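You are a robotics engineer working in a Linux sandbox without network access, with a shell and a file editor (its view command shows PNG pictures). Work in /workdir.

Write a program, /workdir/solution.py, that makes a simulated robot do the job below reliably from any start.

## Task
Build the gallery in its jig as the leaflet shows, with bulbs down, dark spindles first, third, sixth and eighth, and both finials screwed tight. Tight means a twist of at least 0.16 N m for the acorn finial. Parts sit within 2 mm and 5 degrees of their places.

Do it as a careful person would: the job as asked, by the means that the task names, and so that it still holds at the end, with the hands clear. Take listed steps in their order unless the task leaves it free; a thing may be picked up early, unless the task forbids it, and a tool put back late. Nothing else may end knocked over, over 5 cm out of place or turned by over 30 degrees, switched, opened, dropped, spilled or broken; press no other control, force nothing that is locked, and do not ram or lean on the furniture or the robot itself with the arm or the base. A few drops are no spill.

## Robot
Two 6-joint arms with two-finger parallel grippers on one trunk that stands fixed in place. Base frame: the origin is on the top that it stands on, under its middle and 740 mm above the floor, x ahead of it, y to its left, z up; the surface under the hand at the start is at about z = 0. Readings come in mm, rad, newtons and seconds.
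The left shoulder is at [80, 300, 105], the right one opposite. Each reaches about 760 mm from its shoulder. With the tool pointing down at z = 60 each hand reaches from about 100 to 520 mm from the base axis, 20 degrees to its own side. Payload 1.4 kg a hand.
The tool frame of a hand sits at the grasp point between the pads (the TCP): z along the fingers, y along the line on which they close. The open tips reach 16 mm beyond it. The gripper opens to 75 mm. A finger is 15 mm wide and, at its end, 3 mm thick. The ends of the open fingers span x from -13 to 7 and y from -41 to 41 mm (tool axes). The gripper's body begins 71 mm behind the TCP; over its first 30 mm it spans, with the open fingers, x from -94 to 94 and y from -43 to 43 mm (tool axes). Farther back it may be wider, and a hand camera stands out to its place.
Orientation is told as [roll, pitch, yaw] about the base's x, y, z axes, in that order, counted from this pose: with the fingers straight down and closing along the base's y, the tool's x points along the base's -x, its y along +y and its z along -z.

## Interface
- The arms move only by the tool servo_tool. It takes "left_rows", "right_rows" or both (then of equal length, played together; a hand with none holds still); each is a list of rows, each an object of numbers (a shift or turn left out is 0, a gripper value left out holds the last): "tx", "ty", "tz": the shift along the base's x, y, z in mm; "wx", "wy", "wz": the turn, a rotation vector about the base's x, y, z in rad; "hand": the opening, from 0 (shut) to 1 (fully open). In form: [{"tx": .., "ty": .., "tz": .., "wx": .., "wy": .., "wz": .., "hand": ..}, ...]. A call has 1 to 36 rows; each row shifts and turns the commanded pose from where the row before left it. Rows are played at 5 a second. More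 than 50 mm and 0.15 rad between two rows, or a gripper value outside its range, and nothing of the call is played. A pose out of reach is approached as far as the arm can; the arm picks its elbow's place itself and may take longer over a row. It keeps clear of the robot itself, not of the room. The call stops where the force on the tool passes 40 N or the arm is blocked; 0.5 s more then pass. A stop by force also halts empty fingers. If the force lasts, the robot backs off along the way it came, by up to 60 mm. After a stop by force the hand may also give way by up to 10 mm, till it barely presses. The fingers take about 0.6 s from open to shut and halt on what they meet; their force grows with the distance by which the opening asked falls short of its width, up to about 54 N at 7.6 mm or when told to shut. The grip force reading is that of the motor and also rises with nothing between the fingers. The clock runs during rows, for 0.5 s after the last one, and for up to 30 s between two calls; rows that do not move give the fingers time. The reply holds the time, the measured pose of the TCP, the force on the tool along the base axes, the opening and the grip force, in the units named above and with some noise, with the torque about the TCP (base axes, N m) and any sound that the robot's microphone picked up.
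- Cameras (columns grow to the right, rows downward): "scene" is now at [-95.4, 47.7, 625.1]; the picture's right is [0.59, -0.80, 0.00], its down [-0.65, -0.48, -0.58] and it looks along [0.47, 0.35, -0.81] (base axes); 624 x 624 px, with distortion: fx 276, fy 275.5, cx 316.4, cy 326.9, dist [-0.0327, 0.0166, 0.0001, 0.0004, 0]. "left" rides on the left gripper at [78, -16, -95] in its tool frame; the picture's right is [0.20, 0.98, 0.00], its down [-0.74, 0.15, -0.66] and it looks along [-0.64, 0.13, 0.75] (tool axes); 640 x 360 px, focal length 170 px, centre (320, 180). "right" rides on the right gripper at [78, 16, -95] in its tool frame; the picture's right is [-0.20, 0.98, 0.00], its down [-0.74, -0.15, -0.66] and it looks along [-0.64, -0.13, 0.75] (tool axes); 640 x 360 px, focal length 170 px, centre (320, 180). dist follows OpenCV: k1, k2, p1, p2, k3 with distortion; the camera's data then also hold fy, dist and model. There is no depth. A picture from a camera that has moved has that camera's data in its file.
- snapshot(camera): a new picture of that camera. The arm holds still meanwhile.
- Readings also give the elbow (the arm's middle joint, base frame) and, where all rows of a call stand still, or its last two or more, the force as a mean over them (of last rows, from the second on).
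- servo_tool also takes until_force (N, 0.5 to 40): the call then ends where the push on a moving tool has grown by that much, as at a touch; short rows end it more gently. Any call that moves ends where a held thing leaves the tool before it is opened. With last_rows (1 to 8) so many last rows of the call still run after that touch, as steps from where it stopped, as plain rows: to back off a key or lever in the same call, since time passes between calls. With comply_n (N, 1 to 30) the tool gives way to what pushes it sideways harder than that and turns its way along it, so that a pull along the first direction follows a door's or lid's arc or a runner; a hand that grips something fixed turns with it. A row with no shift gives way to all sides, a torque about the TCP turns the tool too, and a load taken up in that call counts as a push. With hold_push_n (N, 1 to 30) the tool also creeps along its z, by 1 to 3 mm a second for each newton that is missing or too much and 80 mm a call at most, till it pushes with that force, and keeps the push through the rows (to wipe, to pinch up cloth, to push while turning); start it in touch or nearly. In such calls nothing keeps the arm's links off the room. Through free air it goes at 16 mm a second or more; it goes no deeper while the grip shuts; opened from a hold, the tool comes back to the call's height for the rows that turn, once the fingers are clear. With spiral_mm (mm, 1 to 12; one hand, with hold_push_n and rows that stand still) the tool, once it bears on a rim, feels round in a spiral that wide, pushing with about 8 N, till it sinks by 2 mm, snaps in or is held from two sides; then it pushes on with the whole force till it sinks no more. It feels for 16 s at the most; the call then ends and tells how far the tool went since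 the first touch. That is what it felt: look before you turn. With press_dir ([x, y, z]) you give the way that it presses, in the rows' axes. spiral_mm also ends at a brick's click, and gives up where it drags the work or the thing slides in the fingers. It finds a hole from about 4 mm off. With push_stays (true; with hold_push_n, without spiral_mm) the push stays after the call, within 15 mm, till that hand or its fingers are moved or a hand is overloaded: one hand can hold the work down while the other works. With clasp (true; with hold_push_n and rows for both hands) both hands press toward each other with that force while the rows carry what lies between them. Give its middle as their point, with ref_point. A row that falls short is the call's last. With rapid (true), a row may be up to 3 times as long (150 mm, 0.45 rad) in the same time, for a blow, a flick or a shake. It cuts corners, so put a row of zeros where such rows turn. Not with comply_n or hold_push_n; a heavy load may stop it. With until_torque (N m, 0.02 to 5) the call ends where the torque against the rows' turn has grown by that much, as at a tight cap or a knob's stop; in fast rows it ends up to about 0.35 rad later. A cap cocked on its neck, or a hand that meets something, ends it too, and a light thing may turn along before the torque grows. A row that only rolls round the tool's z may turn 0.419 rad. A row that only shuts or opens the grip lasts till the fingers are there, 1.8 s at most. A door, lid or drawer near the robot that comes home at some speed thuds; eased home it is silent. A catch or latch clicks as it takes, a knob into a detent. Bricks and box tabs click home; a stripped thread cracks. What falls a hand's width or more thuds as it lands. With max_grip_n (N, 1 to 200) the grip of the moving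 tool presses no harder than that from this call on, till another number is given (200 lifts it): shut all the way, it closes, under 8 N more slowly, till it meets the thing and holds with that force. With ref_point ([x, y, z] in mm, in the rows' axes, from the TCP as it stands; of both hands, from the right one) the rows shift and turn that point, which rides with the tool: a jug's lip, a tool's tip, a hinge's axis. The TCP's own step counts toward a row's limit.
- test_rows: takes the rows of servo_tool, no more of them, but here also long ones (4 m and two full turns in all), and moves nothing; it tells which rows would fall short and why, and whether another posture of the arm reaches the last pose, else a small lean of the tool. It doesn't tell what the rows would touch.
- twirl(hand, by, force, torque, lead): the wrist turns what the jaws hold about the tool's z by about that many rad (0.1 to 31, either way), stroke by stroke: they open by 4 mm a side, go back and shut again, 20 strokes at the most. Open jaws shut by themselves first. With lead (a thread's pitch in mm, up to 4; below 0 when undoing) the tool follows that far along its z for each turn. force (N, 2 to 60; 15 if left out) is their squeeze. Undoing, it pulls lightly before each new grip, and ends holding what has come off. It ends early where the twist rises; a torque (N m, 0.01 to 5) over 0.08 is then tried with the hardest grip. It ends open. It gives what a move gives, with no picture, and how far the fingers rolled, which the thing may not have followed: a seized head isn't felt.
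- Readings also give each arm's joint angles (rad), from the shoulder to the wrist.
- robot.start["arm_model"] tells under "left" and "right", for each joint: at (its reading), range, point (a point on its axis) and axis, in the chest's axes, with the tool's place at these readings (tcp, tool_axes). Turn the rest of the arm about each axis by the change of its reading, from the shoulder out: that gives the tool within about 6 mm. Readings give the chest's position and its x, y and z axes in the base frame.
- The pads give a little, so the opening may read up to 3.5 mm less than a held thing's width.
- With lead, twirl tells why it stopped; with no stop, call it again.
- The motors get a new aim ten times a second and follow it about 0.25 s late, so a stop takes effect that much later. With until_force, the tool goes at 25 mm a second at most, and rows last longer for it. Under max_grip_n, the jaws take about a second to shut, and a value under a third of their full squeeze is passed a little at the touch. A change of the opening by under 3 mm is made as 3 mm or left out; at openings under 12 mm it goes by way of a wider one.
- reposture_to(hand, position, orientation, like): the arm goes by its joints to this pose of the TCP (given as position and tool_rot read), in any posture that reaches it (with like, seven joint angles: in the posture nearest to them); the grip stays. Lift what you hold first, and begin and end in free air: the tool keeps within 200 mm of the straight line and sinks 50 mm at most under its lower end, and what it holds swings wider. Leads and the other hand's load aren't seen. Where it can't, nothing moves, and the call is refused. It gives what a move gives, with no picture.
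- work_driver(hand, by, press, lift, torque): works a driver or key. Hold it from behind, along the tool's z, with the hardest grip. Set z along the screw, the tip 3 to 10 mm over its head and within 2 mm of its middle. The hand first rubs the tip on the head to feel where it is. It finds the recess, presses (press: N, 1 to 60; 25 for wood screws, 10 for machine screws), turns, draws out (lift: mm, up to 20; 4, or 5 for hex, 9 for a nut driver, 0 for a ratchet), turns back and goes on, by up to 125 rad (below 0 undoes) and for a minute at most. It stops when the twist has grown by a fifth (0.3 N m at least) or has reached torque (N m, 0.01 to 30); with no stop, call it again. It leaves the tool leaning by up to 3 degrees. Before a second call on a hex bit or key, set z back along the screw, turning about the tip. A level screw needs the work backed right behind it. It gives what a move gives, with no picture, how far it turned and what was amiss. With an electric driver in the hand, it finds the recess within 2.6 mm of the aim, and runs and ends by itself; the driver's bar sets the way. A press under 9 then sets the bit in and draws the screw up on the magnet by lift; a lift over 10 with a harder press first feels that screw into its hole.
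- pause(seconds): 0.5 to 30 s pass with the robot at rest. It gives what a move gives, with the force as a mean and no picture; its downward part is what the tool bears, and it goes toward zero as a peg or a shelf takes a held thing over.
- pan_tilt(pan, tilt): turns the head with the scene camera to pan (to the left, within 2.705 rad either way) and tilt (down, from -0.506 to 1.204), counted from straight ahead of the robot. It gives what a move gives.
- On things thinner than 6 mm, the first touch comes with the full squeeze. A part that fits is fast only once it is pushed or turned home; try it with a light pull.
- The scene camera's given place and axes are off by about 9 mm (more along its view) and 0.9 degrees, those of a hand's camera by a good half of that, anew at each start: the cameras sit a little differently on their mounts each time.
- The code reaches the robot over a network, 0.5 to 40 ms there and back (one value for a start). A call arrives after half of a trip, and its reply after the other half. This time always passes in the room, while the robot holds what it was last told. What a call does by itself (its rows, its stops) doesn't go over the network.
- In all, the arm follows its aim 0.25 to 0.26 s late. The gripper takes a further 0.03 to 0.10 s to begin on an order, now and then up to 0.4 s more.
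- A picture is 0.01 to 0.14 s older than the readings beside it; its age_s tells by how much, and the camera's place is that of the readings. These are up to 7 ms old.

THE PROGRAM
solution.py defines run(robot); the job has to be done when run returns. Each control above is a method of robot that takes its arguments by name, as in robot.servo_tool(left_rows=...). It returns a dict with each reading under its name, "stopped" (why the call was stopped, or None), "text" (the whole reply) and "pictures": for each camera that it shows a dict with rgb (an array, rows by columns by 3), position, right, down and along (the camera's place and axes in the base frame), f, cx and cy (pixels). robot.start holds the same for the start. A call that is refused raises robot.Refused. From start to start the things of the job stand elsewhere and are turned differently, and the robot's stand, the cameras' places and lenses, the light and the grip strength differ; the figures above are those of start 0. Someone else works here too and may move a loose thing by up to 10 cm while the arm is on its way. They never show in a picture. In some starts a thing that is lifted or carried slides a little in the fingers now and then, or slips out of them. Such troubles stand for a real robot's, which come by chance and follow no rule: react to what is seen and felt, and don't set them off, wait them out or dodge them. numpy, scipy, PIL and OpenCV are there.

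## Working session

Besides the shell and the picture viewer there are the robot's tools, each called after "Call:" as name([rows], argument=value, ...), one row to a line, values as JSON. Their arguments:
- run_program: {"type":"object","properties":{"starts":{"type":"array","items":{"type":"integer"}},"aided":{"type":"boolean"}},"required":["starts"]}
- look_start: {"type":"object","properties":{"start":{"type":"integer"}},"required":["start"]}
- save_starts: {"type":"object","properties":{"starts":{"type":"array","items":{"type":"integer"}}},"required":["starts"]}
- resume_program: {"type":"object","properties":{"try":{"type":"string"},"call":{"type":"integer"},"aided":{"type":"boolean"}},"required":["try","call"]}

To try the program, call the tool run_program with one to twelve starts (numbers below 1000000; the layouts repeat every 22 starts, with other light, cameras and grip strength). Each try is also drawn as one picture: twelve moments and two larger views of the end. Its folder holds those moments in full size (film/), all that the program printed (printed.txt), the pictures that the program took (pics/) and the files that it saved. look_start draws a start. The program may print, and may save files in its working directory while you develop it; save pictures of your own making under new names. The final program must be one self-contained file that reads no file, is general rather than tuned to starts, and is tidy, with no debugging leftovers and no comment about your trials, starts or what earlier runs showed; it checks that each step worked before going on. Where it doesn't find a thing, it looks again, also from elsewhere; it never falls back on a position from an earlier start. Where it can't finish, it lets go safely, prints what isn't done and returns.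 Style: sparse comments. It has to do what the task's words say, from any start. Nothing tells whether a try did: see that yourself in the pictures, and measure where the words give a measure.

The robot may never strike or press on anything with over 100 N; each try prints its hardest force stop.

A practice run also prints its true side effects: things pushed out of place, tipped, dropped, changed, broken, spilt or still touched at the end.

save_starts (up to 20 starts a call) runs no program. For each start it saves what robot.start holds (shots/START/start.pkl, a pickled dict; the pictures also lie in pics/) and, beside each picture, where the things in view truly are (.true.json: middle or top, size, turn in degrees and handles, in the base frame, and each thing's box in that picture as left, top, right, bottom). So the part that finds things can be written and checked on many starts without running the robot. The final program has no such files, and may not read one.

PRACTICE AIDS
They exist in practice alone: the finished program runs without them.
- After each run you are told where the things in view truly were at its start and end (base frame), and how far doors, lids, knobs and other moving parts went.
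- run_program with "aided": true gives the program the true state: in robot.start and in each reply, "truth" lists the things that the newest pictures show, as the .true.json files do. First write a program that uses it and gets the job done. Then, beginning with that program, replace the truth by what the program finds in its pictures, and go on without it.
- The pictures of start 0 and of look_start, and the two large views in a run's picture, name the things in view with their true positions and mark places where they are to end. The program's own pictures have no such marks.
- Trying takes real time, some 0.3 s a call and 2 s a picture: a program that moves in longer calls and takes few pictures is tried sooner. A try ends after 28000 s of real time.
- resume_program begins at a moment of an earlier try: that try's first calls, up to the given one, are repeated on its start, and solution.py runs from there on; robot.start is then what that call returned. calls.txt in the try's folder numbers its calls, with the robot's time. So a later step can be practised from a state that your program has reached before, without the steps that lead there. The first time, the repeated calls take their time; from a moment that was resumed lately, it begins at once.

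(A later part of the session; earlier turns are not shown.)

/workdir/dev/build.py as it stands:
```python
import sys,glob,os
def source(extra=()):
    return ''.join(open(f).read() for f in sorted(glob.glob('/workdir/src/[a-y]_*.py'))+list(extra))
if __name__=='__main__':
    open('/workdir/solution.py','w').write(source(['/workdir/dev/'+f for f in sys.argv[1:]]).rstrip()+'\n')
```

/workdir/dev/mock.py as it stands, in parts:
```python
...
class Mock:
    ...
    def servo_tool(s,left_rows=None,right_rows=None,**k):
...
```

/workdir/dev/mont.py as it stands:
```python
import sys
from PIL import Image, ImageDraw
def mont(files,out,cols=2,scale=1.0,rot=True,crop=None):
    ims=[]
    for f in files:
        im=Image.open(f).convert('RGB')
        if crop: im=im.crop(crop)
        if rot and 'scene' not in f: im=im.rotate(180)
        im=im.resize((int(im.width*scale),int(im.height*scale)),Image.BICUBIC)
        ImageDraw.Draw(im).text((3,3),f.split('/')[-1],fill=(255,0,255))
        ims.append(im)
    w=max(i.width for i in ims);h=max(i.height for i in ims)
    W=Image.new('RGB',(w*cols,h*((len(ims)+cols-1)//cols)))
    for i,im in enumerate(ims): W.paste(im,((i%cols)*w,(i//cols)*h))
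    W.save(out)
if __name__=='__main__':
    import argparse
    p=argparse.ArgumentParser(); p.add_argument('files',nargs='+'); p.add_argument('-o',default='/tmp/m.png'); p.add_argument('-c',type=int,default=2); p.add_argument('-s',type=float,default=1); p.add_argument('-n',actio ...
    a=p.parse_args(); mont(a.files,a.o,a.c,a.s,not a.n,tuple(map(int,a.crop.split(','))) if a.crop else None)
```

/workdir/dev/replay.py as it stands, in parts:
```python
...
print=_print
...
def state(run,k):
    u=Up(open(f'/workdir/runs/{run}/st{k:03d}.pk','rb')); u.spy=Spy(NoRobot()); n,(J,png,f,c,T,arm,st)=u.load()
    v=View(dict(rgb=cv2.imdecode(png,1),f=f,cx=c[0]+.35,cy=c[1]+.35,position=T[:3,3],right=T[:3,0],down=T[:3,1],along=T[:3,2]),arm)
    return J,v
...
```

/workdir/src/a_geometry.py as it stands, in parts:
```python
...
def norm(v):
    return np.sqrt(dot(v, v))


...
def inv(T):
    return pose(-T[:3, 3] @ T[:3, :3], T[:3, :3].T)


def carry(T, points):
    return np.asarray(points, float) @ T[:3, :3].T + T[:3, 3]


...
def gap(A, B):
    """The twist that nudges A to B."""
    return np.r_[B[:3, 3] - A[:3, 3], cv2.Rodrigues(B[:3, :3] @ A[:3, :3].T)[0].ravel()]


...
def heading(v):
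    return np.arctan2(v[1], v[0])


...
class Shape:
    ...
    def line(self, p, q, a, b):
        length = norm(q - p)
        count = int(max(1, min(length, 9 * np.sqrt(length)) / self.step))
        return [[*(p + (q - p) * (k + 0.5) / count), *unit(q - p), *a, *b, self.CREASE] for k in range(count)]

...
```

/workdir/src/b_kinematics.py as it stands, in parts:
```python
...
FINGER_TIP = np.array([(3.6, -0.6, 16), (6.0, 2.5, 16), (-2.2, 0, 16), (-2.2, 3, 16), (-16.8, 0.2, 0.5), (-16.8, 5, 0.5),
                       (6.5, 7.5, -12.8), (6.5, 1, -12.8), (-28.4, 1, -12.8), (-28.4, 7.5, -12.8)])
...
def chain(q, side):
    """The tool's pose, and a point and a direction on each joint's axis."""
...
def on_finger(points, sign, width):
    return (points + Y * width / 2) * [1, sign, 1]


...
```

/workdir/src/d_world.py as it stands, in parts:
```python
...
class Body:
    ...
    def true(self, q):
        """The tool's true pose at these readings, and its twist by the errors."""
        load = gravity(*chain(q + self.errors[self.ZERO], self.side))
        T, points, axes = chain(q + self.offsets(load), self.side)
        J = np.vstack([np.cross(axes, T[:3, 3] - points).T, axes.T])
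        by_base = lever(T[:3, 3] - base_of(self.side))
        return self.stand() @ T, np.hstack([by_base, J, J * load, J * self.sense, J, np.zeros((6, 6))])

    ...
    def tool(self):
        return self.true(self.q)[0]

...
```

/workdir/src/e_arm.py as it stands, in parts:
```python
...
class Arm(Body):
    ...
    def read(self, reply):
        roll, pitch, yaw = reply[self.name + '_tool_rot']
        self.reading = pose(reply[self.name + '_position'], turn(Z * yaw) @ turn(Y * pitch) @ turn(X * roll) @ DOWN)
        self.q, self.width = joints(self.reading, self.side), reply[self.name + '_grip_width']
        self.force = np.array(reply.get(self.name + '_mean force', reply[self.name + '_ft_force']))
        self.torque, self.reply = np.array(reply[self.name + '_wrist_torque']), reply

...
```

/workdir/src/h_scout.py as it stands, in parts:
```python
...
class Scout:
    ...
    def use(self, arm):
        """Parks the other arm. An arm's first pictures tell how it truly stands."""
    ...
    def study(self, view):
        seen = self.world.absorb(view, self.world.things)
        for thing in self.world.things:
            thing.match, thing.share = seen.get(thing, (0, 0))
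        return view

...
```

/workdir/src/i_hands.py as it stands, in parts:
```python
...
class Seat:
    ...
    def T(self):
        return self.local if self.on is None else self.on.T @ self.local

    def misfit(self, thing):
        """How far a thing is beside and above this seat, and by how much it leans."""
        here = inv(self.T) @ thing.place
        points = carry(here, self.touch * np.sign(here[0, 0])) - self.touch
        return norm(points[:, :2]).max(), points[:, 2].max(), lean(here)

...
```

```bash
cd /workdir; n=$(grep -n "screw \[589\]" runs/030_start44/log.txt | head -1 | cut -d: -f1); sed -n "$((n+1)),\$p" runs/030_start44/log.txt | cut -c1-190 | head -95
```

```text
  look 109 [592] t875 [ 0.4 -0.2 -0.1  1.4  1.  -2.9] ji68 fo31 to13 po45 po38 fi30 st94 sp25 sp27 sp19 sp18 sp15 sp21 sp36 sp44 bo59 
   screw [595] budget 19.75 az 7.34 twist 0.135 prev excess 0.011 z 1.20 lift -0.5 [-5.1  1.  11.3] 0.0
   screw [596] budget 19.63 az 7.22 twist 0.076 prev excess 0.085 z 1.19 lift 0.2 [-2.6  2.6 12.6] 0.0
   screw [597] budget 19.35 az 6.94 twist 0.062 prev excess 0.026 z 1.14 lift 1.1 [-2.7 -2.8 -1.2] 0.0
   screw [598] budget 19.07 az 6.66 twist 0.002 prev excess 0.012 z 1.10 lift 0.8 [-3.2 -1.8 -1.1] 0.0
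   screw [599] budget 18.79 az 6.38 twist 0.041 prev excess -0.062 z 1.05 lift 0.6 [-2.3 -3.2 -1.4] 0.0
   screw [600] budget 18.51 az 6.10 twist 0.059 prev excess -0.018 z 1.01 lift 0.3 [2.7 2.9 2.3] 0.0
   screw [601] budget 18.23 az 5.82 twist 0.072 prev excess 0.000 z 0.96 lift 0.3 [-2.6 -2.  -2.4] 0.0
   screw [602] budget 17.95 az 5.54 twist 0.063 prev excess -0.003 z 0.92 lift -0.0 [-4.9 -0.2 -1.4] 0.0
   screw [603] budget 17.67 az 5.26 twist 0.103 prev excess -0.017 z 0.87 lift -0.3 [-4.9  0.1 -1.1] 0.0
   screw [604] budget 17.39 az 4.98 twist 0.111 prev excess -0.003 z 0.83 lift -0.5 [-1.4  6.5  2.5] 0.0
   screw [605] budget 17.11 az 4.70 twist 0.199 prev excess 0.031 z 0.78 lift -0.5 [-2.8  5.7  1.1] 0.0
   screw [606] budget 16.99 az 4.58 twist 0.159 prev excess 0.120 z 0.76 lift -0.6 [-0.1  8.1  3.3] 0.0
   screw [607] budget 16.87 az 4.46 twist 0.193 prev excess 0.080 z 0.75 lift -0.5 [0.4 7.1 1.2] 0.0
   screw [608] budget 16.75 az 4.34 twist 0.231 prev excess 0.119 z 0.73 lift -0.5 [0.  6.1 0.7] 0.0
   screw [609] budget 16.63 az 4.22 twist 0.230 prev excess 0.161 z 0.71 lift -0.6 [ 2.8 10.8  2.9] 0.0
   screw [610] budget 16.51 az 4.10 twist 0.266 prev excess 0.160 z 0.69 lift -0.6 [-0.8  6.2  0.3] 0.0
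   screw [611] budget 16.39 az 3.98 twist 0.222 prev excess 0.196 z 0.67 lift -0.7 [ 4.  10.5  3. ] 0.0
   screw [612] budget 16.27 az 3.86 twist 0.163 prev excess 0.147 z 0.65 lift -0.6 [2.8 8.5 3.1] 0.0
   screw [613] budget 16.15 az 3.74 twist 0.059 prev excess 0.088 z 0.63 lift -0.5 [0.9 3.4 2.5] 0.0
   screw [614] budget 15.87 az 3.46 twist 0.024 prev excess -0.021 z 0.59 lift -0.5 [3.1 2.6 2.8] 0.0
   screw [615] budget 15.83 az 3.42 twist 0.010 prev excess -0.050 z 0.58 lift -0.4 [3.6 0.9 3. ] 0.0
  look 110 [618] t904 [-0.2  2.1  1.3 13.1 -2.3  4.4] ji43 fo96 to43 po30 fi39 st95 sp32 sp29 sp24 sp32 sp28 sp29 sp41 sp49 bo68 
   screw [621] budget 15.55 az 7.34 twist 0.103 prev excess -0.065 z 0.54 lift -0.5 [-2.2  1.8  2.8] 0.0
   screw [622] budget 15.27 az 7.06 twist 0.110 prev excess 0.038 z 0.49 lift -0.4 [-2.2  2.2  3.5] 0.0
   screw [623] budget 14.99 az 6.78 twist 0.090 prev excess 0.048 z 0.45 lift -0.3 [-0.6  5.1  3.6] 0.0
   screw [624] budget 14.71 az 6.50 twist 0.046 prev excess 0.031 z 0.40 lift -0.2 [ 0.3  2.7 -0.1] 0.0
   screw [625] budget 14.43 az 6.22 twist 0.076 prev excess -0.012 z 0.36 lift -0.4 [ 0.2  2.5 -1.3] 0.0
   screw [626] budget 14.15 az 5.94 twist 0.122 prev excess 0.017 z 0.31 lift -0.6 [-2.4  2.7 -1. ] 0.0
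   screw [627] budget 13.87 az 5.66 twist 0.076 prev excess 0.061 z 0.27 lift -0.9 [-1.7  2.3 -3.1] 0.0
   screw [628] budget 13.59 az 5.38 twist 0.069 prev excess 0.004 z 0.22 lift -1.3 [1.2 4.4 2.2] 0.0
   screw [629] budget 13.31 az 5.10 twist 0.034 prev excess -0.008 z 0.18 lift -1.3 [2.  3.8 0.4] 0.0
   screw [630] budget 13.03 az 4.82 twist 0.068 prev excess -0.055 z 0.14 lift -1.4 [ 0.1  3.7 -1.5] 0.0
   screw [631] budget 12.75 az 4.54 twist 0.052 prev excess -0.012 z 0.09 lift -1.5 [2.9 6.6 0.9] 0.0
   screw [632] budget 12.47 az 4.26 twist 0.053 prev excess -0.028 z 0.05 lift -1.5 [2.5 6.3 0.6] 0.0
   screw [633] budget 12.19 az 3.98 twist 0.112 prev excess -0.036 z 0.00 lift -1.5 [-1.   4.6  0.5] 0.0
   screw [634] budget 11.91 az 3.70 twist 0.030 prev excess 0.032 z 0.00 lift -1.5 [4.3 5.1 3.1] 0.0
   screw [635] budget 11.63 az 3.42 twist 0.043 prev excess -0.039 z 0.00 lift -1.4 [2.7 1.8 2.6] 0.0
  look 111 [638] t929 [-0.4  1.9  1.  12.3 -1.5  4.2] ji58 fo84 to40 po31 fi26 st82 sp42 sp20 sp28 sp39 sp31 sp20 sp25 sp33 bo75 
   screw [641] budget 11.35 az 7.34 twist 0.116 prev excess -0.026 z 0.00 lift -0.5 [-1.7 -0.7 -2.4] 0.0
   screw [642] budget 11.07 az 7.06 twist 0.079 prev excess 0.042 z 0.00 lift -0.9 [-0.7  0.1 -1.8] 0.0
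   screw [643] budget 10.79 az 6.78 twist 0.026 prev excess 0.008 z 0.00 lift -1.2 [ 0.1  1.3 -0.5] 0.0
   screw [644] budget 10.51 az 6.50 twist 0.032 prev excess -0.034 z 0.00 lift -1.4 [3.3 6.2 2. ] 0.0
   screw [645] budget 10.23 az 6.22 twist 0.074 prev excess -0.027 z 0.00 lift -1.4 [-2.2  1.  -0.1] 0.0
   screw [646] budget 9.95 az 5.94 twist 0.096 prev excess 0.014 z 0.00 lift -1.5 [-2.   1.5 -2.3] 0.0
   screw [647] budget 9.67 az 5.66 twist 0.065 prev excess 0.024 z 0.00 lift -1.5 [-1.3  1.4 -1.7] 0.0
   screw [648] budget 9.39 az 5.38 twist 0.058 prev excess -0.009 z 0.00 lift -1.5 [1.8 5.7 1.8] 0.0
   screw [649] budget 9.11 az 5.10 twist 0.053 prev excess -0.014 z 0.00 lift -1.5 [3.4 6.2 1.1] 0.0
   screw [650] budget 8.83 az 4.82 twist 0.031 prev excess -0.027 z 0.00 lift -1.5 [2.4 7.  0.8] 0.0
   screw [651] budget 8.55 az 4.54 twist 0.032 prev excess -0.039 z 0.00 lift -1.5 [5.3 6.7 2.3] 0.0
   screw [652] budget 8.27 az 4.26 twist 0.063 prev excess -0.047 z 0.00 lift -1.5 [2.2 5.2 0.2] 0.0
   screw [653] budget 7.99 az 3.98 twist 0.034 prev excess -0.016 z 0.00 lift -1.5 [2.8 7.1 1.8] 0.0
   screw [654] budget 7.71 az 3.70 twist 0.068 prev excess -0.045 z 0.00 lift -1.5 [4.  4.2 4.6] 0.0
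   screw [655] budget 7.43 az 3.42 twist 0.050 prev excess -0.002 z 0.00 lift -1.3 [4.1 3.8 2.6] 0.0
  look 112 [658] t954 [-1.1  0.  -0.6 -0.4  3.6  3.1] ji62 fo51 to17 po42 po20 fi26 st95 sp29 sp25 sp30 sp15 sp23 sp27 sp49 sp47 bo72 
   screw [661] budget 7.15 az 7.34 twist 0.028 prev excess -0.014 z 0.00 lift -0.5 [-2.5 -3.1 -1.5] 0.0
   screw [662] budget 6.87 az 7.06 twist 0.046 prev excess -0.050 z 0.00 lift -0.8 [-2.4 -2.3 -1.9] 0.0
   screw [663] budget 6.59 az 6.78 twist 0.033 prev excess -0.025 z 0.00 lift -1.1 [-1.2 -1.4  0. ] 0.0
   screw [664] budget 6.31 az 6.50 twist 0.049 prev excess -0.027 z 0.00 lift -1.3 [0.4 1.6 0.7] 0.0
   screw [665] budget 6.03 az 6.22 twist 0.008 prev excess -0.010 z 0.00 lift -1.4 [-2.7 -2.6 -2.1] 0.0
   screw [666] budget 5.75 az 5.94 twist 0.055 prev excess -0.052 z 0.00 lift -1.5 [2.3 2.6 2.9] 0.0
   screw [667] budget 5.47 az 5.66 twist 0.068 prev excess -0.017 z 0.00 lift -1.4 [-3.3 -2.8 -3.1] 0.0
   screw [668] budget 5.19 az 5.38 twist 0.044 prev excess -0.004 z 0.00 lift -1.5 [-2.6  1.4  1.7] 0.0
   screw [669] budget 4.91 az 5.10 twist 0.043 prev excess -0.023 z 0.00 lift -1.5 [0.  1.4 1.4] 0.0
   screw [670] budget 4.63 az 4.82 twist 0.064 prev excess -0.037 z 0.00 lift -1.5 [1.7 3.6 4.9] 0.0
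   screw [671] budget 4.35 az 4.54 twist 0.157 prev excess -0.001 z 0.00 lift -1.3 [1.6 6.7 3.6] 0.0
   screw [672] budget 4.23 az 4.42 twist 0.158 prev excess 0.088 z 0.00 lift -1.1 [1.2 7.1 0.2] 0.0
   screw [673] budget 4.11 az 4.30 twist 0.188 prev excess 0.080 z 0.00 lift -1.3 [2.5 8.2 3.2] 0.0
   screw [674] budget 3.99 az 4.18 twist 0.116 prev excess 0.114 z 0.00 lift -1.2 [5.  7.  1.7] 0.0
   screw [675] budget 3.71 az 3.90 twist 0.235 prev excess 0.037 z 0.00 lift -1.2 [ 3.4 10.2  3.5] 0.0
   screw [676] budget 3.59 az 3.78 twist 0.160 prev excess 0.161 z 0.00 lift -1.1 [2.7 8.6 4.3] 0.0
   screw [677] budget 3.47 az 3.66 twist 0.063 prev excess 0.081 z 0.00 lift -0.9 [1.5 4.5 2.2] 0.0
   screw [678] budget 3.23 az 3.42 twist 0.102 prev excess -0.005 z 0.00 lift -0.9 [3.9 3.7 4.4] 0.0
  look 113 [681] t982 [-0.2 -0.4 -0.4 -1.4  2.2 -2.2] ji39 fo60 to33 po32 po44 fi30 st95 sp18 sp16 sp19 sp15 sp19 sp36 sp44 sp41 bo42 
   screw [684] budget 2.95 az 7.34 twist 0.031 prev excess 0.038 z 0.00 lift -0.5 [-3.  -1.8 -2.1] 0.0
   screw [685] budget 2.67 az 7.06 twist 0.041 prev excess -0.043 z 0.00 lift -0.8 [-0.3 -0.6 -1.5] 0.0
   screw [686] budget 2.39 az 6.78 twist 0.033 prev excess -0.025 z 0.00 lift -1.1 [-2.4 -2.  -1.7] 0.0
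   screw [687] budget 2.11 az 6.50 twist -0.002 prev excess -0.015 z 0.00 lift -1.4 [0.2 2.  0. ] 0.0
   screw [688] budget 1.83 az 6.22 twist 0.054 prev excess -0.053 z 0.00 lift -1.5 [-3.5 -2.4 -1.6] 0.0
   screw [689] budget 1.55 az 5.94 twist 0.056 prev excess -0.004 z 0.00 lift -1.5 [0.8 2.9 2.2] 0.0
   screw [690] budget 1.27 az 5.66 twist 0.063 prev excess -0.014 z 0.00 lift -1.5 [-3.2 -0.4 -2.5] 0.0
   screw [691] budget 0.99 az 5.38 twist 0.019 prev excess -0.008 z 0.00 lift -1.5 [ 0.6  5.4 -0.2] 0.0
   screw [692] budget 0.71 az 5.10 twist 0.024 prev excess -0.046 z 0.00 lift -1.5 [1.3 5.4 1.2] 0.0
   screw [693] budget 0.43 az 4.82 twist 0.089 prev excess -0.044 z 0.00 lift -1.5 [-2.4  1.8 -0.5] 0.0
   screw [694] budget 0.15 az 4.54 twist 0.088 prev excess 0.025 z 0.00 lift -1.5 [1.2 7.3 2.4] 0.0
   screw [695] budget -0.13 az 4.26 twist 0.158 prev excess 0.010 z 0.00 lift -1.5 [2.5 8.6 2.4] 0.0
   screw [696] budget -0.41 az 3.98 twist 0.172 prev excess 0.068 z 0.00 lift -1.4 [3.1 7.8 3.1] 0.0
   screw [697] budget -0.53 az 3.86 twist 0.212 prev excess 0.093 z 0.00 lift -1.3 [2.  7.3 3.4] 0.0
   screw [698] budget -0.65 az 3.74 twist 0.074 prev excess 0.132 z 0.00 lift -1.2 [0.  3.9 0.2] 0.0
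   screw [699] budget -0.93 az 3.46 twist 0.075 prev excess -0.006 z 0.00 lift -1.4 [3.6 5.3 1.7] 0.0
   screw [700] budget -0.97 az 3.42 twist 0.066 prev excess 0.012 z 0.00 lift -1.4 [ 0.3  2.4 -2.4] 0.0
Trying again: a pose is out of reach.
STROKE left tilt 0 span 4.20
  look 114 [706] t1012 [ 0.1 -0.1 -0.1 -1.8 -0.4 -0.1] ji42 fo53 to19 po33 po41 fi35 st92 sp23 sp47 sp7 sp0 sp25 sp39 sp40 sp24 bo59 
PICK jig [234. 318.  17.] axis [-0.01 -1.    0.  ] lean 0 rating 0.60 39 68 57 53 58 91 6.9s
```

```bash
cd /workdir; r=runs/030_start44; python dev/mont.py -n -c 2 -s 0.7 --crop 200,120,1100,720 $r/ov082.jpg $r/ov100.jpg $r/ov108.jpg $r/ov109.jpg; grep -n "LETGO top" runs/03*/log.txt runs/029*/log.txt
```

```text
runs/030_start44/log.txt:224:LETGO top rail left -1.7 [2.03 0.7  0.  ] match 0.94
runs/030_start44/log.txt:238:LETGO top rail left -0.3 [1.83 0.46 0.  ] match 0.86
runs/030_start45/log.txt:260:LETGO top rail left -1.6 [0.69 2.07 0.  ] match 0.83
runs/030_start48/log.txt:252:LETGO top rail left -0.3 [0.92 1.38 0.  ] match 0.76
runs/030_start55/log.txt:214:LETGO top rail left -0.4 [0.53 0.69 0.  ] match 0.79
runs/030_start60/log.txt:210:LETGO top rail left -1.0 [0.95 0.12 0.  ] match 0.95
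runs/030_start61/log.txt:241:LETGO top rail left -1.8 [ 0.6  -0.67  0.01] match 0.86
runs/029_start46/log.txt:290:LETGO top rail left -0.5 [1.52 0.67 0.  ] match 0.97
runs/029_start51/log.txt:236:LETGO top rail left 0.8 [0. 0. 0.] match 0.65
```

View /tmp/m.png

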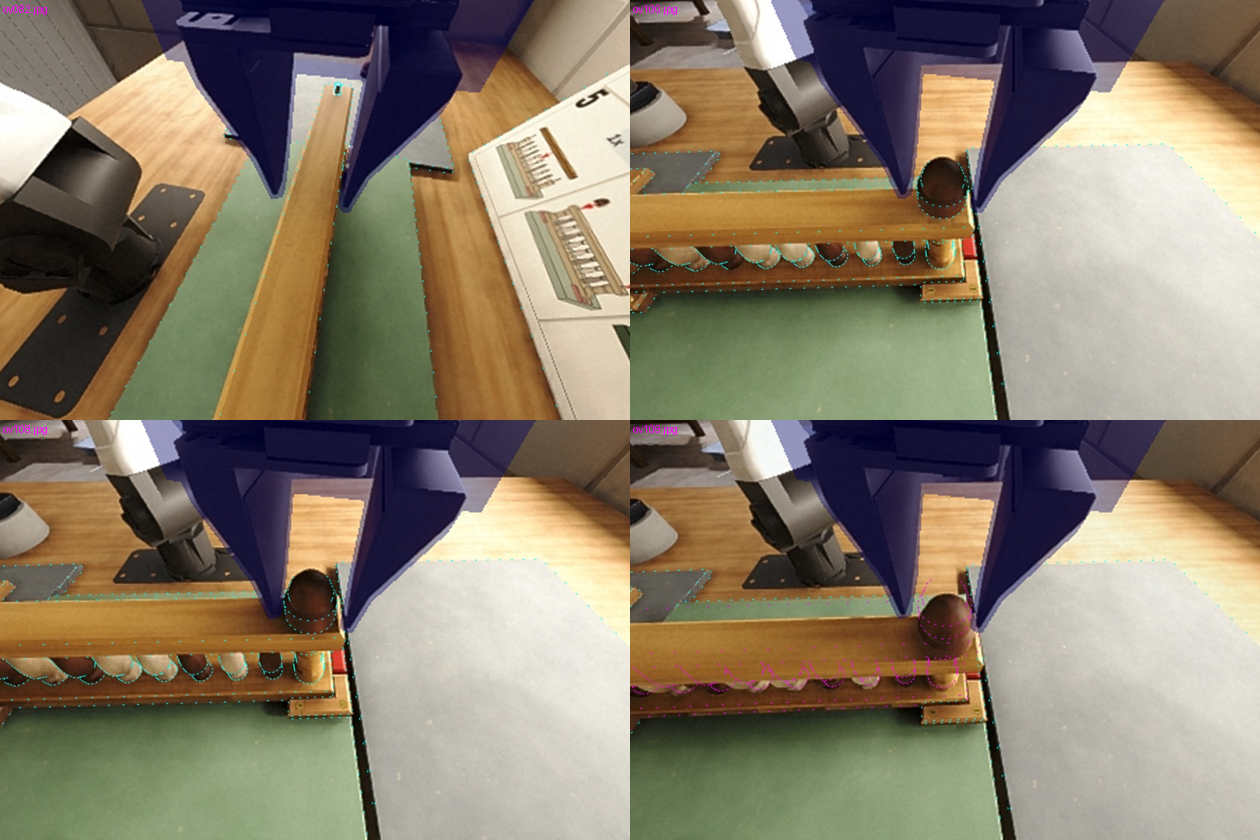

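```bash
cd /workdir; cat > /tmp/t2.py <<'E'
exec(open('/workdir/dev/replay.py').read())
run,k,lo,hi=sys.argv[1],*map(int,sys.argv[2:5])
J,v=state(run,k); J.study(v); a=J.active
f=min(J.finials,key=lambda t:norm(t.middle-a.tool[:3,3])); seat=min(J.stages[-1],key=lambda s:norm(s.seat.T[:3,3]-f.middle)).seat
print('top',J.stages[3][0].seat.misfit(J.top),'fin',seat.misfit(f))
D=np.loadtxt(f'/workdir/runs/{run}/q.txt')
for r in D[(D[:,0]>=lo)&(D[:,0]<=hi)]:
    a.sense=r[20:26]; T=inv(seat.T)@a.true(r[8:14])[0]; S=inv(seat.T)@a.true(r[2:8])[0]
    print(int(r[0]),'az %.2f'%heading(-T[:3,0]),'tips',np.array([carry(T,on_finger(FINGER_TIP,s,30))[:,2].min() for s in(-1,1)]).round(1),'xy',carry(T,(0,0,10))[:2].round(1),'lag',(gap(S,T)*MR).round(1),r[14:17])
E
python /tmp/t2.py 030_start44 108 546 593
```

```text
  look 1 [0] t0 [-0.3 -0.1 -0.3  1.2  0.9  0.4] ji79 fo76 to81 po70 po79 fi88 st94 sp83 sp93 sp89 sp99 sp83 sp91 sp95 sp100 bo59 
top (np.float64(0.6129518624743471), np.float64(-0.10243372386955585), np.float64(0.008292582009273367)) fin (np.float64(0.9175328037623881), np.float64(1.915619321271734), np.float64(0.009459732004091578))
546 az -2.86 tips [1.2 1.4] xy [0.4 0.6] lag [ 0.5  0.4 -3.9 -4.8 -8.   2.4] [ 1.69 -0.11  0.21]
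547 az 1.33 tips [0.3 0.3] xy [0.3 0.9] lag [-0.   0.2 -4.5 -1.7 -0.  -9.4] [1.5 2.8 1.7]
549 az 1.34 tips [0.3 0.3] xy [-0.9  0.3] lag [-1.   0.4 -4.8  0.3 -0.2 -6.1] [0.1 0.9 0. ]
550 az 1.34 tips [0.4 0.3] xy [-0.2 -0.1] lag [-0.4  0.  -4.8 -0.2 -2.1 -6.1] [-0.19  0.59  0.1 ]
551 az 1.07 tips [0.5 0.2] xy [-0.6  0.1] lag [-0.3  0.4 -4.3 -3.7 -6.1 11.9] [-1.3 -1.9  0.1]
552 az 0.79 tips [0.2 0.1] xy [-0.6  0.5] lag [-0.7  0.3 -4.1 -2.6 -2.5  6.9] [-0.9 -2.3  0.4]
553 az 0.51 tips [ 0.  -0.2] xy [-0.5  0.8] lag [-0.8  0.3 -4.1 -7.9  2.2  8.5] [-1.6 -1.7  2.6]
554 az 0.23 tips [-0.2 -0.3] xy [-0.5  0.3] lag [-0.5  0.  -4.2 -1.9 -0.2  8.3] [-2.1 -2.4  1.8]
555 az -0.05 tips [-0.2 -0.3] xy [-0.4  0.6] lag [-0.3  0.3 -4.2 -2.7  3.1  5.4] [-1.8 -2.8  1.1]
556 az -0.33 tips [-0.3 -0.3] xy [-0.7  0.6] lag [-0.8  0.2 -4.1 -2.  -2.9  6.4] [-2.2 -0.5  2.3]
557 az -0.62 tips [-0.2 -0.2] xy [-0.6  0.3] lag [-0.7 -0.1 -4.  -2.4 -2.4  1.5] [2.  3.4 5.2]
558 az -0.89 tips [-0.2 -0.2] xy [-0.4  0.2] lag [-0.5 -0.2 -4.2 -1.  -0.1  4.4] [1.5 1.4 6.4]
559 az -1.18 tips [0.1 0.1] xy [-0.7  0.3] lag [-0.8 -0.1 -4.2 -1.7 -0.6  1.5] [2.6 1.7 3.4]
560 az -1.45 tips [0.2 0.2] xy [-0.5  0.2] lag [-0.6 -0.2 -4.2 -1.7  0.   5.5] [2.  2.5 2.4]
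561 az -1.74 tips [0.1 0.3] xy [-0.4  0.5] lag [-0.5  0.  -4.2 -0.6 -3.3 -0.5] [0.8 3.1 0.8]
562 az -2.01 tips [-0.   0.2] xy [-0.3  0.6] lag [-0.5  0.2 -4.2  0.9 -6.5  3.4] [1.6 2.5 2. ]
563 az -2.29 tips [-0.1  0.1] xy [-0.2  0.9] lag [-0.4  0.5 -4.2 -2.9 -5.4  8.4] [-0.1  1.9  0.7]
564 az -2.58 tips [-0.1  0.2] xy [0.4 0.6] lag [ 0.3  0.2 -4.  -4.4 -6.6  1.4] [3.5 1.9 2.4]
565 az -2.86 tips [-0.1 -0. ] xy [0.2 0.2] lag [ 0.3  0.  -4.1 -0.4 -5.   3.4] [ 0.4 -0.3 -0.3]
566 az -2.86 tips [-0.4 -0.3] xy [-0.6  0.8] lag [-0.5  0.6 -4.4 -1.9 -7.4  0.4] [1.4  1.17 1.04]
567 az 1.34 tips [-0.5 -0.6] xy [0.3 0.9] lag [-0.   0.2 -4.6 -4.  -1.5 -7.3] [-1.2 -0.5 -2.1]
569 az 1.34 tips [-0.4 -0.4] xy [-0.8  0.2] lag [-0.8  0.2 -4.8 -2.5 -0.7 -5.3] [0.1 1.9 0.2]
570 az 1.34 tips [-0.3 -0.5] xy [-0.3  0.2] lag [-0.4  0.2 -4.8 -3.6 -4.6 -3.2] [1.45 2.57 2.07]
571 az 1.07 tips [-0.6 -0.6] xy [-0.3  0.1] lag [ 0.2  0.3 -4.5 -3.6  0.4  5.7] [1.3 1.7 1.6]
572 az 0.79 tips [-0.6 -0.7] xy [-0.4  0.2] lag [-0.5  0.1 -4.4 -7.7  2.  11.4] [0.9 0.3 4.6]
573 az 0.51 tips [-0.5 -0.6] xy [-0.2  0.8] lag [-0.5  0.3 -4.4 -6.9  3.7  7.8] [-2.7 -1.4 -0.3]
574 az 0.23 tips [-0.6 -0.7] xy [-0.4  0.2] lag [-0.4 -0.1 -4.2 -4.4  1.2  7.5] [-1.6 -1.6 -0.6]
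575 az -0.05 tips [-0.8 -0.8] xy [-0.6  0.4] lag [-0.5  0.1 -4.2 -0.  -0.3  7.5] [-2.4 -1.7  1.8]
576 az -0.33 tips [-0.9 -0.8] xy [-0.6  0.3] lag [-0.6 -0.1 -4.2  1.3 -0.   7.5] [-3.3 -2.2  1.8]
577 az -0.60 tips [-0.8 -0.9] xy [-0.6  0.5] lag [-0.7  0.1 -4.1 -2.6  0.2 15.5] [-1.1  0.9  2.6]
578 az -0.88 tips [-0.8 -0.8] xy [-0.6  0.2] lag [-0.7 -0.2 -4.1 -1.5  0.6 14.5] [2.1 3.4 6.5]
579 az -1.00 tips [-0.5 -0.5] xy [-0.7  0.3] lag [-0.7 -0.1 -4.1 -1.1  0.6 15.5] [-0.8  2.9  0.9]
580 az -1.12 tips [-0.7 -0.7] xy [-0.5  0.3] lag [-0.5 -0.1 -4.2 -3.  -1.6 17.5] [1.5 3.8 6.1]
581 az -1.25 tips [-0.9 -0.7] xy [-0.4  0. ] lag [-0.5 -0.4 -4.6  0.6 -2.5  7.5] [2.8 5.2 6. ]
582 az -1.37 tips [-0.8 -0.8] xy [-0.4  0.2] lag [-0.5 -0.2 -4.9 -1.  -0.3  9.5] [0.3 1.8 0.3]
583 az -1.49 tips [-0.8 -0.8] xy [-0.1  0.1] lag [-0.2 -0.4 -4.8  1.9  1.2 10.5] [-1.3 -1.4  0. ]
584 az -1.77 tips [-0.8 -0.7] xy [-0.5  0.1] lag [-0.6 -0.3 -4.6  0.6 -0.6  6.5] [-1.1  0.4  0. ]
585 az -1.89 tips [-1.1 -0.9] xy [-0.   0.2] lag [-0.1 -0.2 -4.6 -1.3 -3.1 12.5] [0.3 0.7 3. ]
586 az -2.17 tips [-0.9 -0.6] xy [-0.   0.5] lag [-0.2  0.2 -4.4 -3.7 -4.2  6.5] [2.8 1.7 2.3]
587 az -2.45 tips [-0.7 -0.5] xy [0.1 0.2] lag [-0.1 -0.1 -4.2 -2.5 -7.6 10.4] [2.6 2.  4.4]
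588 az -2.73 tips [-0.6 -0.4] xy [0.1 0.4] lag [ 0.1  0.1 -4.3 -3.4 -7.3 10.4] [3.7 4.2 2.2]
589 az -2.85 tips [-0.6 -0.4] xy [0.1 0.2] lag [  0.1   0.1  -4.2  -4.1 -10.2   9.9] [2.4 2.2 1.2]
590 az -2.86 tips [-0.5 -0.4] xy [0.1 0.3] lag [ 0.1  0.1 -4.2  0.6 -8.9 -2.1] [-0.76 -0.3  -0.17]
591 az 1.33 tips [0.  0.1] xy [-1.8  4.1] lag [ -2.1   3.3  -3.4   8.3   2.3 -16.6] [-3.   2.3 10.9]
593 az 1.33 tips [0.  0.1] xy [-1.9  3.9] lag [ -1.7   3.   -3.4   7.3   1.5 -13.6] [-2.1  2.7 10.9]
```

```bash
cd /workdir; python /tmp/t2.py 030_start44 104 474 547 | cut -c1-110 | awk 'NR>2' | head -62; cat > /tmp/t3.py <<'E'
exec(open('/workdir/dev/replay.py').read())
import matplotlib; matplotlib.use('Agg'); import matplotlib.pyplot as plt
runs=sys.argv[1:]; fig,ax=plt.subplots(len(runs),1,figsize=(14,2.2*len(runs)))
for a,run in zip(ax,runs):
    D=np.loadtxt(f'/workdir/runs/{run}/q.txt'); D=D[D[:,1]>0]
    g=np.array([gap(chain(r[2:8],1)[0],chain(r[8:14],1)[0]) for r in D])
    for k,c in enumerate('rgb'): a.plot(D[:,0],g[:,k],c+'.',ms=3)
    a.set_ylim(-8,8); a.grid(); a.set_ylabel(run)
plt.tight_layout(); plt.savefig('/tmp/m.png',dpi=85)
E
python /tmp/t3.py 030_start44 030_start45 030_start55 030_start61 029_start51
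```

```text
474 az -0.79 tips [6.2 6.3] xy [-0.9  1.2] lag [ 0.4  1.2  3.1 -2.6 -3.2 -5. ] [-0.8  1.4 11.3]
475 az -0.79 tips [6.8 6.8] xy [-0.4  1.5] lag [ 0.9  1.5 -0.6 -0.2  1.6 -3.9] [-1.9 -1.2 -3.3]
476 az -0.79 tips [6.7 6.7] xy [-0.4  1.6] lag [ 0.9  1.6 -0.7  1.1  0.2 -2.2] [-0.22 -0.24 -0.04]
477 az -0.79 tips [46.3 46.3] xy [0.1 0.8] lag [ 0.8 -0.4  0.4 -3.8 -3.5  3. ] [-0.6 -2.3 -2.3]
479 az -0.79 tips [71.2 71.2] xy [-0.1  1.1] lag [ 0.5 -0.3  0.3 -3.8 -3.5  3. ] [-1.4 -2.1 -3.1]
480 az 1.32 tips [74.9 68.7] xy [2.2 0.7] lag [  1.6   0.7   0.3  -0.7  -3.2 -11.1] [ 0.8 -1.  -1.1]
481 az 1.33 tips [48.7 46.1] xy [-0.1  0.3] lag [ 0.4 -0.2  0.6 -1.4 -0.3 -7.4] [-0.6 -1.5 -3.1]
483 az 1.33 tips [10.2 10.3] xy [-1.4  1.3] lag [-0.5  1.   1.  -0.1  3.4 -5.6] [-0.6  0.7  1. ]
485 az 1.33 tips [10.1 10.2] xy [-1.5  1.3] lag [-0.7  1.3  0.8  0.9  3.5 -5.1] [-0.5 -0.2  0.9]
486 az 1.33 tips [9.8 9.8] xy [-0.1  1.4] lag [ 0.7  1.4  0.5  0.9  3.6 -5.1] [-0.6  -1.18  1.63]
487 az -0.05 tips [9.4 9.4] xy [-0.7  0.9] lag [-0.2  0.5  0.8 -1.7  0.5  7. ] [-0.6  0.6  3.1]
488 az -1.45 tips [9.  9.1] xy [0.1 0.8] lag [ 0.4  0.4  1.1 -2.1 -0.2 10.5] [-0.5 -1.3  2.2]
489 az -2.86 tips [8.8 8.9] xy [0.1 1.2] lag [ 0.6  1.1  1.1 -4.4  0.4  5.3] [ 2.6 -1.2  6. ]
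490 az -2.86 tips [9.  9.1] xy [-0.1  1.1] lag [ 0.5  1.   1.3 -4.4  0.4  3.3] [ 0.27 -0.18  0.31]
491 az 1.33 tips [7.7 7.7] xy [1.4 0.8] lag [ 1.7 -0.  -0.2 -0.2  1.4 -9.7] [1.  0.8 0.2]
493 az 1.34 tips [7.6 7.7] xy [0.4 0.3] lag [ 0.9 -0.1 -0.9  2.8  1.5 -5.9] [0.  1.2 0.3]
494 az 1.33 tips [7.8 7.9] xy [-0.1  0.5] lag [ 0.4  0.1 -0.7  3.   2.4 -7.9] [-1.4  -0.97 -0.13]
495 az -0.05 tips [7.6 7.6] xy [-0.5  1.3] lag [ 0.2  0.8 -0.5 -1.4  0.  12.2] [-2.5 -1.8  0.5]
496 az -1.45 tips [7.  7.1] xy [-0.2  0.8] lag [ 0.1  0.3 -0.1  0.  -1.2  5.3] [1.6 1.3 4. ]
497 az -2.85 tips [6.8 6.9] xy [0.2 0.9] lag [ 0.7  0.8 -0.2 -2.8 -5.6  7.3] [2.2 1.6 0.6]
498 az -2.86 tips [6.8 6.9] xy [-0.2  0.5] lag [ 0.3  0.4 -0.2 -4.  -4.9  4.3] [1.28 0.88 0.48]
499 az 1.33 tips [6.7 6.7] xy [0.7 0.2] lag [ 1.  -0.6 -0.6 -2.2  0.7 -7.5] [1.9 2.7 0.8]
501 az 1.33 tips [6.6 6.6] xy [0.4 0.5] lag [ 0.7  0.3 -1.3 -0.8 -0.4 -5.3] [1.1 1.9 1.6]
502 az 1.33 tips [6.4 6.5] xy [0.2 0.6] lag [ 0.5  0.4 -1.4  0.   2.5 -5.3] [-0.08  0.7   0.63]
503 az -0.05 tips [6.5 6.5] xy [-0.5  0.6] lag [-0.2  0.2 -0.7  0.6  2.2  5.7] [-2.6 -0.9 -0.6]
504 az -1.46 tips [6.  6.1] xy [0.4 0.6] lag [ 0.6  0.1 -0.4  2.1 -2.3  3.4] [1.6 1.4 3.8]
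505 az -2.86 tips [5.9 6. ] xy [0.2 0.1] lag [ 0.7 -0.  -0.4 -2.3 -3.6  3.4] [2.4 1.5 1.4]
506 az -2.86 tips [6.  6.1] xy [0.  0.6] lag [ 0.5  0.5 -0.3 -1.9 -5.6  2.4] [2.04 1.24 1.46]
507 az 1.33 tips [5.6 5.5] xy [0.8 0.7] lag [ 1.  -0.  -1.2 -4.6 -0.8 -9.4] [1.3 3.7 1.7]
509 az 1.33 tips [5.5 5.4] xy [0.4 0.3] lag [ 0.4  0.3 -2.  -2.2 -2.1 -7.4] [-1.1  0.1 -0.8]
510 az 1.33 tips [5.7 5.6] xy [0.1 0.6] lag [ 0.1  0.6 -1.8 -2.2 -2.1 -8.4] [-0.58  0.11  0.37]
511 az -0.05 tips [5.4 5.3] xy [0.4 0.8] lag [ 0.4  0.7 -1.4 -3.4  1.4 10.6] [-1.6 -1.6  0.4]
512 az -1.45 tips [5.2 5.3] xy [-0.   0.3] lag [ 0.2 -0.1 -0.7  1.1 -0.6  5.4] [-1.3 -0.3  2.3]
513 az -2.86 tips [4.8 4.9] xy [0.5 0. ] lag [ 1.  -0.1 -0.9  0.2 -5.3  5.4] [1.6 0.  5. ]
514 az -2.86 tips [5.  5.1] xy [0.6 0. ] lag [ 1.1 -0.1 -0.7  0.2 -5.3  5.4] [ 0.14 -0.36  0.03]
515 az 1.34 tips [3.9 3.8] xy [0.8 1.3] lag [ 1.   0.6 -2.3 -6.8 -2.5 -5.3] [1.2 2.4 2.1]
517 az 1.33 tips [4.4 4.5] xy [ 0.2 -0. ] lag [ 0.3 -0.1 -2.2 -0.3  1.7 -7.1] [-1.8 -1.6 -1.8]
518 az 1.34 tips [4.3 4.4] xy [0.5 0.2] lag [ 0.6  0.2 -2.3 -3.4  1.5 -3.1] [-0.32 -0.27 -0.19]
519 az -0.05 tips [4.  3.9] xy [-0.4  0.7] lag [-0.3  0.6 -2.1 -3.7 -0.4  8.9] [-0.5  0.8  4.5]
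520 az -1.46 tips [3.8 3.9] xy [0.3 0.9] lag [ 0.5  0.5 -2.   0.2 -1.7  3.3] [ 0.9 -0.2  3.2]
521 az -2.85 tips [3.9 4. ] xy [0.1 0.4] lag [ 0.5  0.3 -1.8 -0.9 -8.9  7.3] [1.4 1.  1.4]
522 az -2.86 tips [3.9 3.8] xy [0.2 0.9] lag [ 0.6  0.7 -1.9  2.4 -5.9  3.3] [-1.17 -0.92 -1.59]
523 az 1.33 tips [2.9 2.8] xy [0.5 0.7] lag [ 0.6 -0.  -2.9 -6.  -3.9 -7.4] [0.5 2.5 1.5]
525 az 1.33 tips [3.8 3.7] xy [0.2 0. ] lag [ 0.3  0.  -2.5 -4.5 -4.4 -5.1] [-2.  -1.8 -2.6]
526 az 1.33 tips [3.8 3.8] xy [-0.1  0.1] lag [ 0.1  0.1 -2.5 -2.3  0.1 -7.1] [-2.01 -1.35 -0.49]
527 az -0.05 tips [3.7 3.5] xy [-0.6  0.6] lag [-0.3  0.4 -2.  -3.8  2.7 10.8] [-0.3  0.   2.9]
528 az -1.46 tips [3.3 3.4] xy [0.1 0.7] lag [ 0.2  0.3 -1.8 -1.6 -3.9  3.5] [4.2 3.6 7.1]
529 az -2.85 tips [3.  3.1] xy [0.4 0.3] lag [ 0.8  0.2 -2.3 -1.3 -7.   9.4] [1.9 1.4 3.9]
530 az -2.86 tips [2.2 2.3] xy [-0.2  1. ] lag [ 0.2  0.9 -3.1 -0.9 -8.9  5.3] [2.05 1.24 1.36]
531 az 1.33 tips [1.5 1.6] xy [0.2 0.6] lag [  0.4  -0.1  -3.6  -1.2   2.  -10.4] [-1.1  1.2 -0.6]
533 az 1.33 tips [1.7 1.7] xy [-0.6  0. ] lag [-0.3  0.1 -3.8 -2.3  0.4 -5. ] [-1.   0.6  1.4]
534 az 1.33 tips [1.7 1.7] xy [-0.5 -0.1] lag [-0.2 -0.  -3.8 -2.6 -0.5 -7. ] [-0.43  0.54 -0.13]
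535 az -0.06 tips [1.3 1.3] xy [-1.   0.5] lag [-0.6  0.4 -3.6 -2.3  1.9  4. ] [1.1 3.2 5.1]
536 az -0.34 tips [1.3 1.3] xy [-0.9  0.6] lag [-0.5  0.2 -3.7 -2.9  0.6  4.5] [1.2 3.1 4.8]
537 az -0.62 tips [1.4 1.6] xy [-0.9  0.5] lag [-0.5  0.  -3.7  1.  -1.3  3.5] [1.  1.5 2. ]
538 az -0.90 tips [1.4 1.5] xy [-0.5  0.6] lag [-0.2  0.1 -3.7  0.9 -1.2  3.5] [2.5 1.7 1.5]
539 az -1.18 tips [1.4 1.5] xy [-0.7  0.7] lag [-0.4  0.2 -3.6  0.1  0.1  4.4] [2.4 2.4 1.8]
540 az -1.46 tips [1.5 1.6] xy [-0.4  0.7] lag [-0.2  0.2 -3.4  3.6 -3.5  2.4] [2.1 2.9 1.9]
541 az -1.73 tips [1.4 1.5] xy [-0.3  0.8] lag [-0.1  0.2 -3.5  0.9 -1.4  9.4] [2.7 2.5 2.5]
542 az -2.01 tips [1.2 1.3] xy [0.1 1. ] lag [ 0.3  0.6 -3.7 -0.8 -3.2  6.4] [3.1 1.1 2.4]
543 az -2.30 tips [0.9 1. ] xy [0.1 1. ] lag [ 0.3  0.5 -4.  -1.6 -2.3  0.4] [2.8 2.6 5.6]
544 az -2.58 tips [1.  1.3] xy [0.1 0.6] lag [ 0.2  0.1 -4.  -2.9 -9.2  3.4] [2.  2.8 2.2]Traceback (most recent call last):
  File "/tmp/t3.py", line 2, in <module>
    import matplotlib; matplotlib.use('Agg'); import matplotlib.pyplot as plt
    ^^^^^^^^^^^^^^^^^
ModuleNotFoundError: No module named 'matplotlib'
```

```bash
cd /workdir; cat > /tmp/t3.py <<'E'
exec(open('/workdir/dev/replay.py').read())
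import re
runs=sys.argv[1:]; im=np.full((180*len(runs),1400,3),255,np.uint8)
for i,run in enumerate(runs):
    D=np.loadtxt(f'/workdir/runs/{run}/q.txt'); D=D[D[:,1]>0]; y0=180*i+90
    g=np.array([gap(chain(r[2:8],1)[0],chain(r[8:14],1)[0]) for r in D])
    for n in re.findall(r'screw \[(\d+)\]',open(f'/workdir/runs/{run}/log.txt').read()): cv2.line(im,(int(int(n)*1.45),y0+80),(int(int(n)*1.45),y0+88),(0,0,0))
    for v in(-8,-4,0,4,8): cv2.line(im,(0,y0-v*10),(1400,y0-v*10),(200,200,200))
    for k,c in enumerate(((0,0,255),(0,170,0),(255,0,0))):
        for n,v in zip(D[:,0],g[:,k]): cv2.circle(im,(int(n*1.45),int(y0-np.clip(v,-9,9)*10)),1+(k==2),c,-1)
    cv2.putText(im,run,(5,y0-65),0,.5,(0,0,0))
cv2.imwrite('/tmp/m.png',im)
E
python /tmp/t3.py 030_start44 030_start45 030_start55 030_start61 029_start51
```

```text
(no output)
```

View /tmp/m.png

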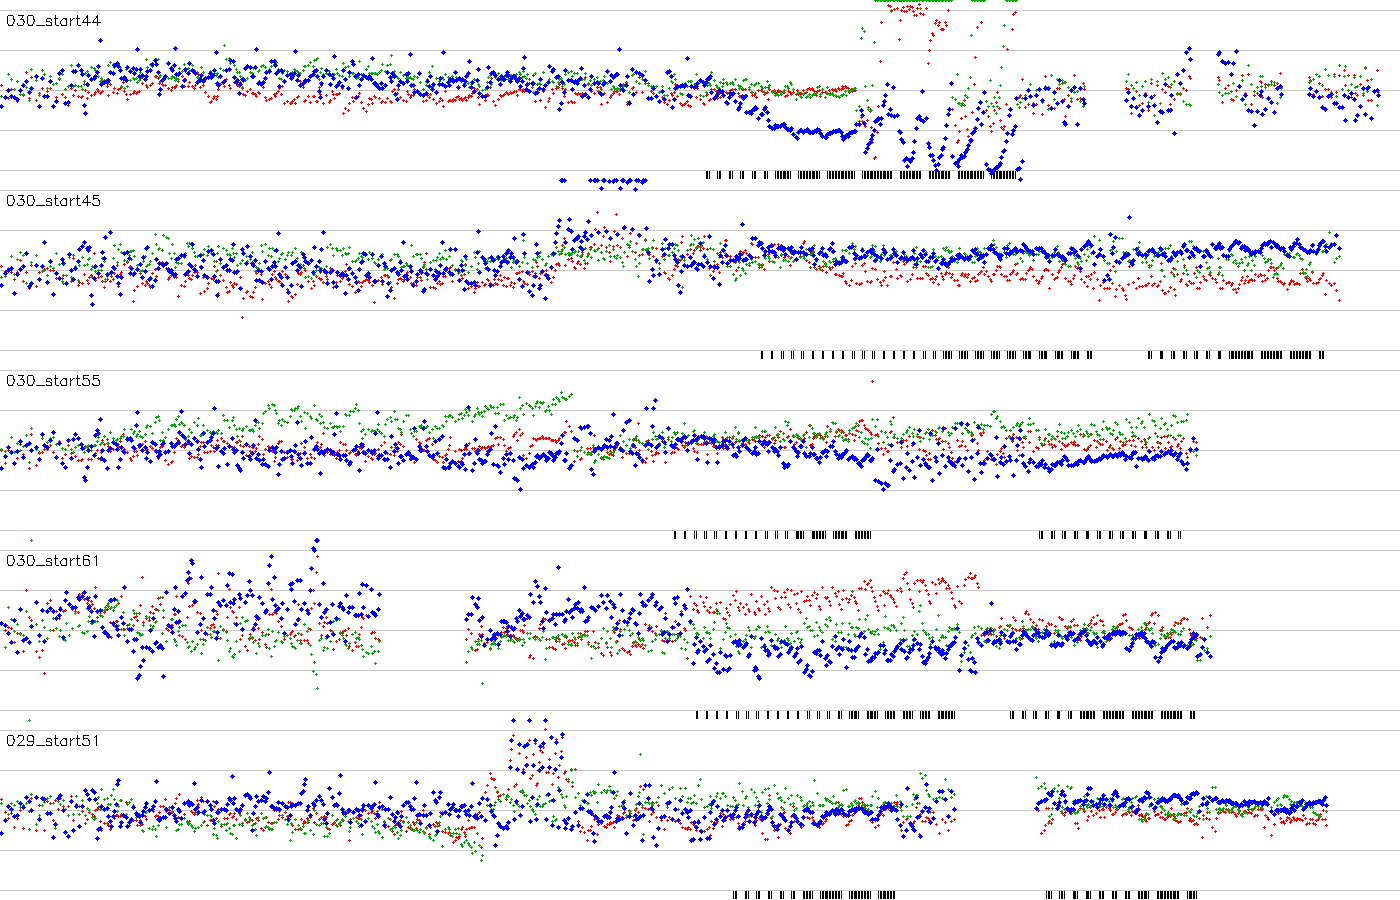

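```bash
cd /workdir; cp solution.py /tmp/sol_bak.py; cat > solution.py <<'E'
import numpy as np
def run(robot):
    r=robot.servo_tool(left_rows=[dict(tz=20,tx=-20)]*2+[{}]*2)
    for key,big,vals in (('tz',0,(0.04,0.06,0.14,-0.26,0.44)),('wz',0,(0.0004,0.0006,0.0014,-0.0026,0.0044))):
        for v in vals:
            get=lambda r:r['left_position'][2] if key=='tz' else r['left_tool_rot'][2]
            a=get(r); n=4 if abs(v) in(0.04,0.06,0.0004,0.0006) else 2
            for _ in range(n): r=robot.servo_tool(left_rows=[{key:v}]*36)
            print(key,v,'per row',(get(r)-a)/36/n)
E
```

```text
(no output)
```

Call:
run_program(starts=[44], aided=true)

```text
start 44: the program ran to its end; ended at 218 s after 29 calls; force stops 0; side effects: none; picture: runs/031_start44/film.png
truly, at the start (base frame, mm): gallery jig middle [235.0, 330.0, 18.0], turned -90.0 degrees; gallery foot rail middle [235.0, 550.0, 62.0], turned 0.0 degrees; gallery top rail middle [301.0, 618.0, 17.0], turned -172.0 degrees; end post middle [130.0, 781.0, 39.0], turned 89.0 degrees; end post middle [185.0, 735.0, 39.0], turned -179.0 degrees; dark spindle middle [130.0, 80.0, 51.0], turned -89.0 degrees; dark spindle middle [185.0, 81.0, 51.0], turned -89.0 degrees; dark spindle middle [240.0, 82.0, 51.0], turned -89.0 degrees; dark spindle middle [295.0, 83.0, 51.0], turned -89.0 degrees; pale spindle middle [132.0, 5.0, 51.0], turned -89.0 degrees; pale spindle middle [187.0, 6.0, 51.0], turned -89.0 degrees; pale spindle middle [242.0, 7.0, 51.0], turned -89.0 degrees; pale spindle middle [297.0, 8.0, 51.0], turned -89.0 degrees; acorn finial middle [353.0, 769.0, 25.0], turned 81.0 degrees; acorn finial middle [428.0, 757.0, 14.0], turned 68.0 degrees; gallery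 leaflet middle [525.0, 330.0, 133.0], turned -90.0 degrees
truly, at the end (base frame, mm): gallery jig middle [235.0, 330.0, 18.0], turned -90.0 degrees; gallery foot rail middle [235.0, 550.0, 62.0], turned 0.0 degrees; gallery top rail middle [301.0, 618.0, 17.0], turned -172.0 degrees; end post middle [130.0, 781.0, 39.0], turned 89.0 degrees; end post middle [185.0, 735.0, 39.0], turned -179.0 degrees; dark spindle middle [130.0, 80.0, 51.0], turned -89.0 degrees; dark spindle middle [185.0, 81.0, 51.0], turned -89.0 degrees; dark spindle middle [240.0, 82.0, 51.0], turned -89.0 degrees; dark spindle middle [295.0, 83.0, 51.0], turned -89.0 degrees; pale spindle middle [132.0, 5.0, 51.0], turned -89.0 degrees; pale spindle middle [187.0, 6.0, 51.0], turned -89.0 degrees; pale spindle middle [242.0, 7.0, 51.0], turned -89.0 degrees; pale spindle middle [297.0, 8.0, 51.0], turned -89.0 degrees; acorn finial middle [353.0, 769.0, 25.0], turned 81.0 degrees; acorn finial middle [428.0, 757.0, 14.0], turned 68.0 degrees; gallery leaflet middle [525.0, 330.0, 133.0], turned -90.0 degrees
tz 0.04 per row 0.00138888888888881
tz 0.06 per row 0.03958333333333345
tz 0.14 per row 0.038888888888888654
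tz -0.26 per row -0.27499999999999974
tz 0.44 per row 0.33194444444444454
wz 0.0004 per row 0.0003125
wz 0.0006 per row 0.0005069444444444444
wz 0.0014 per row 0.0014305555555555556
wz -0.0026 per row -0.0024444444444444444
wz 0.0044 per row 0.004166666666666667
```

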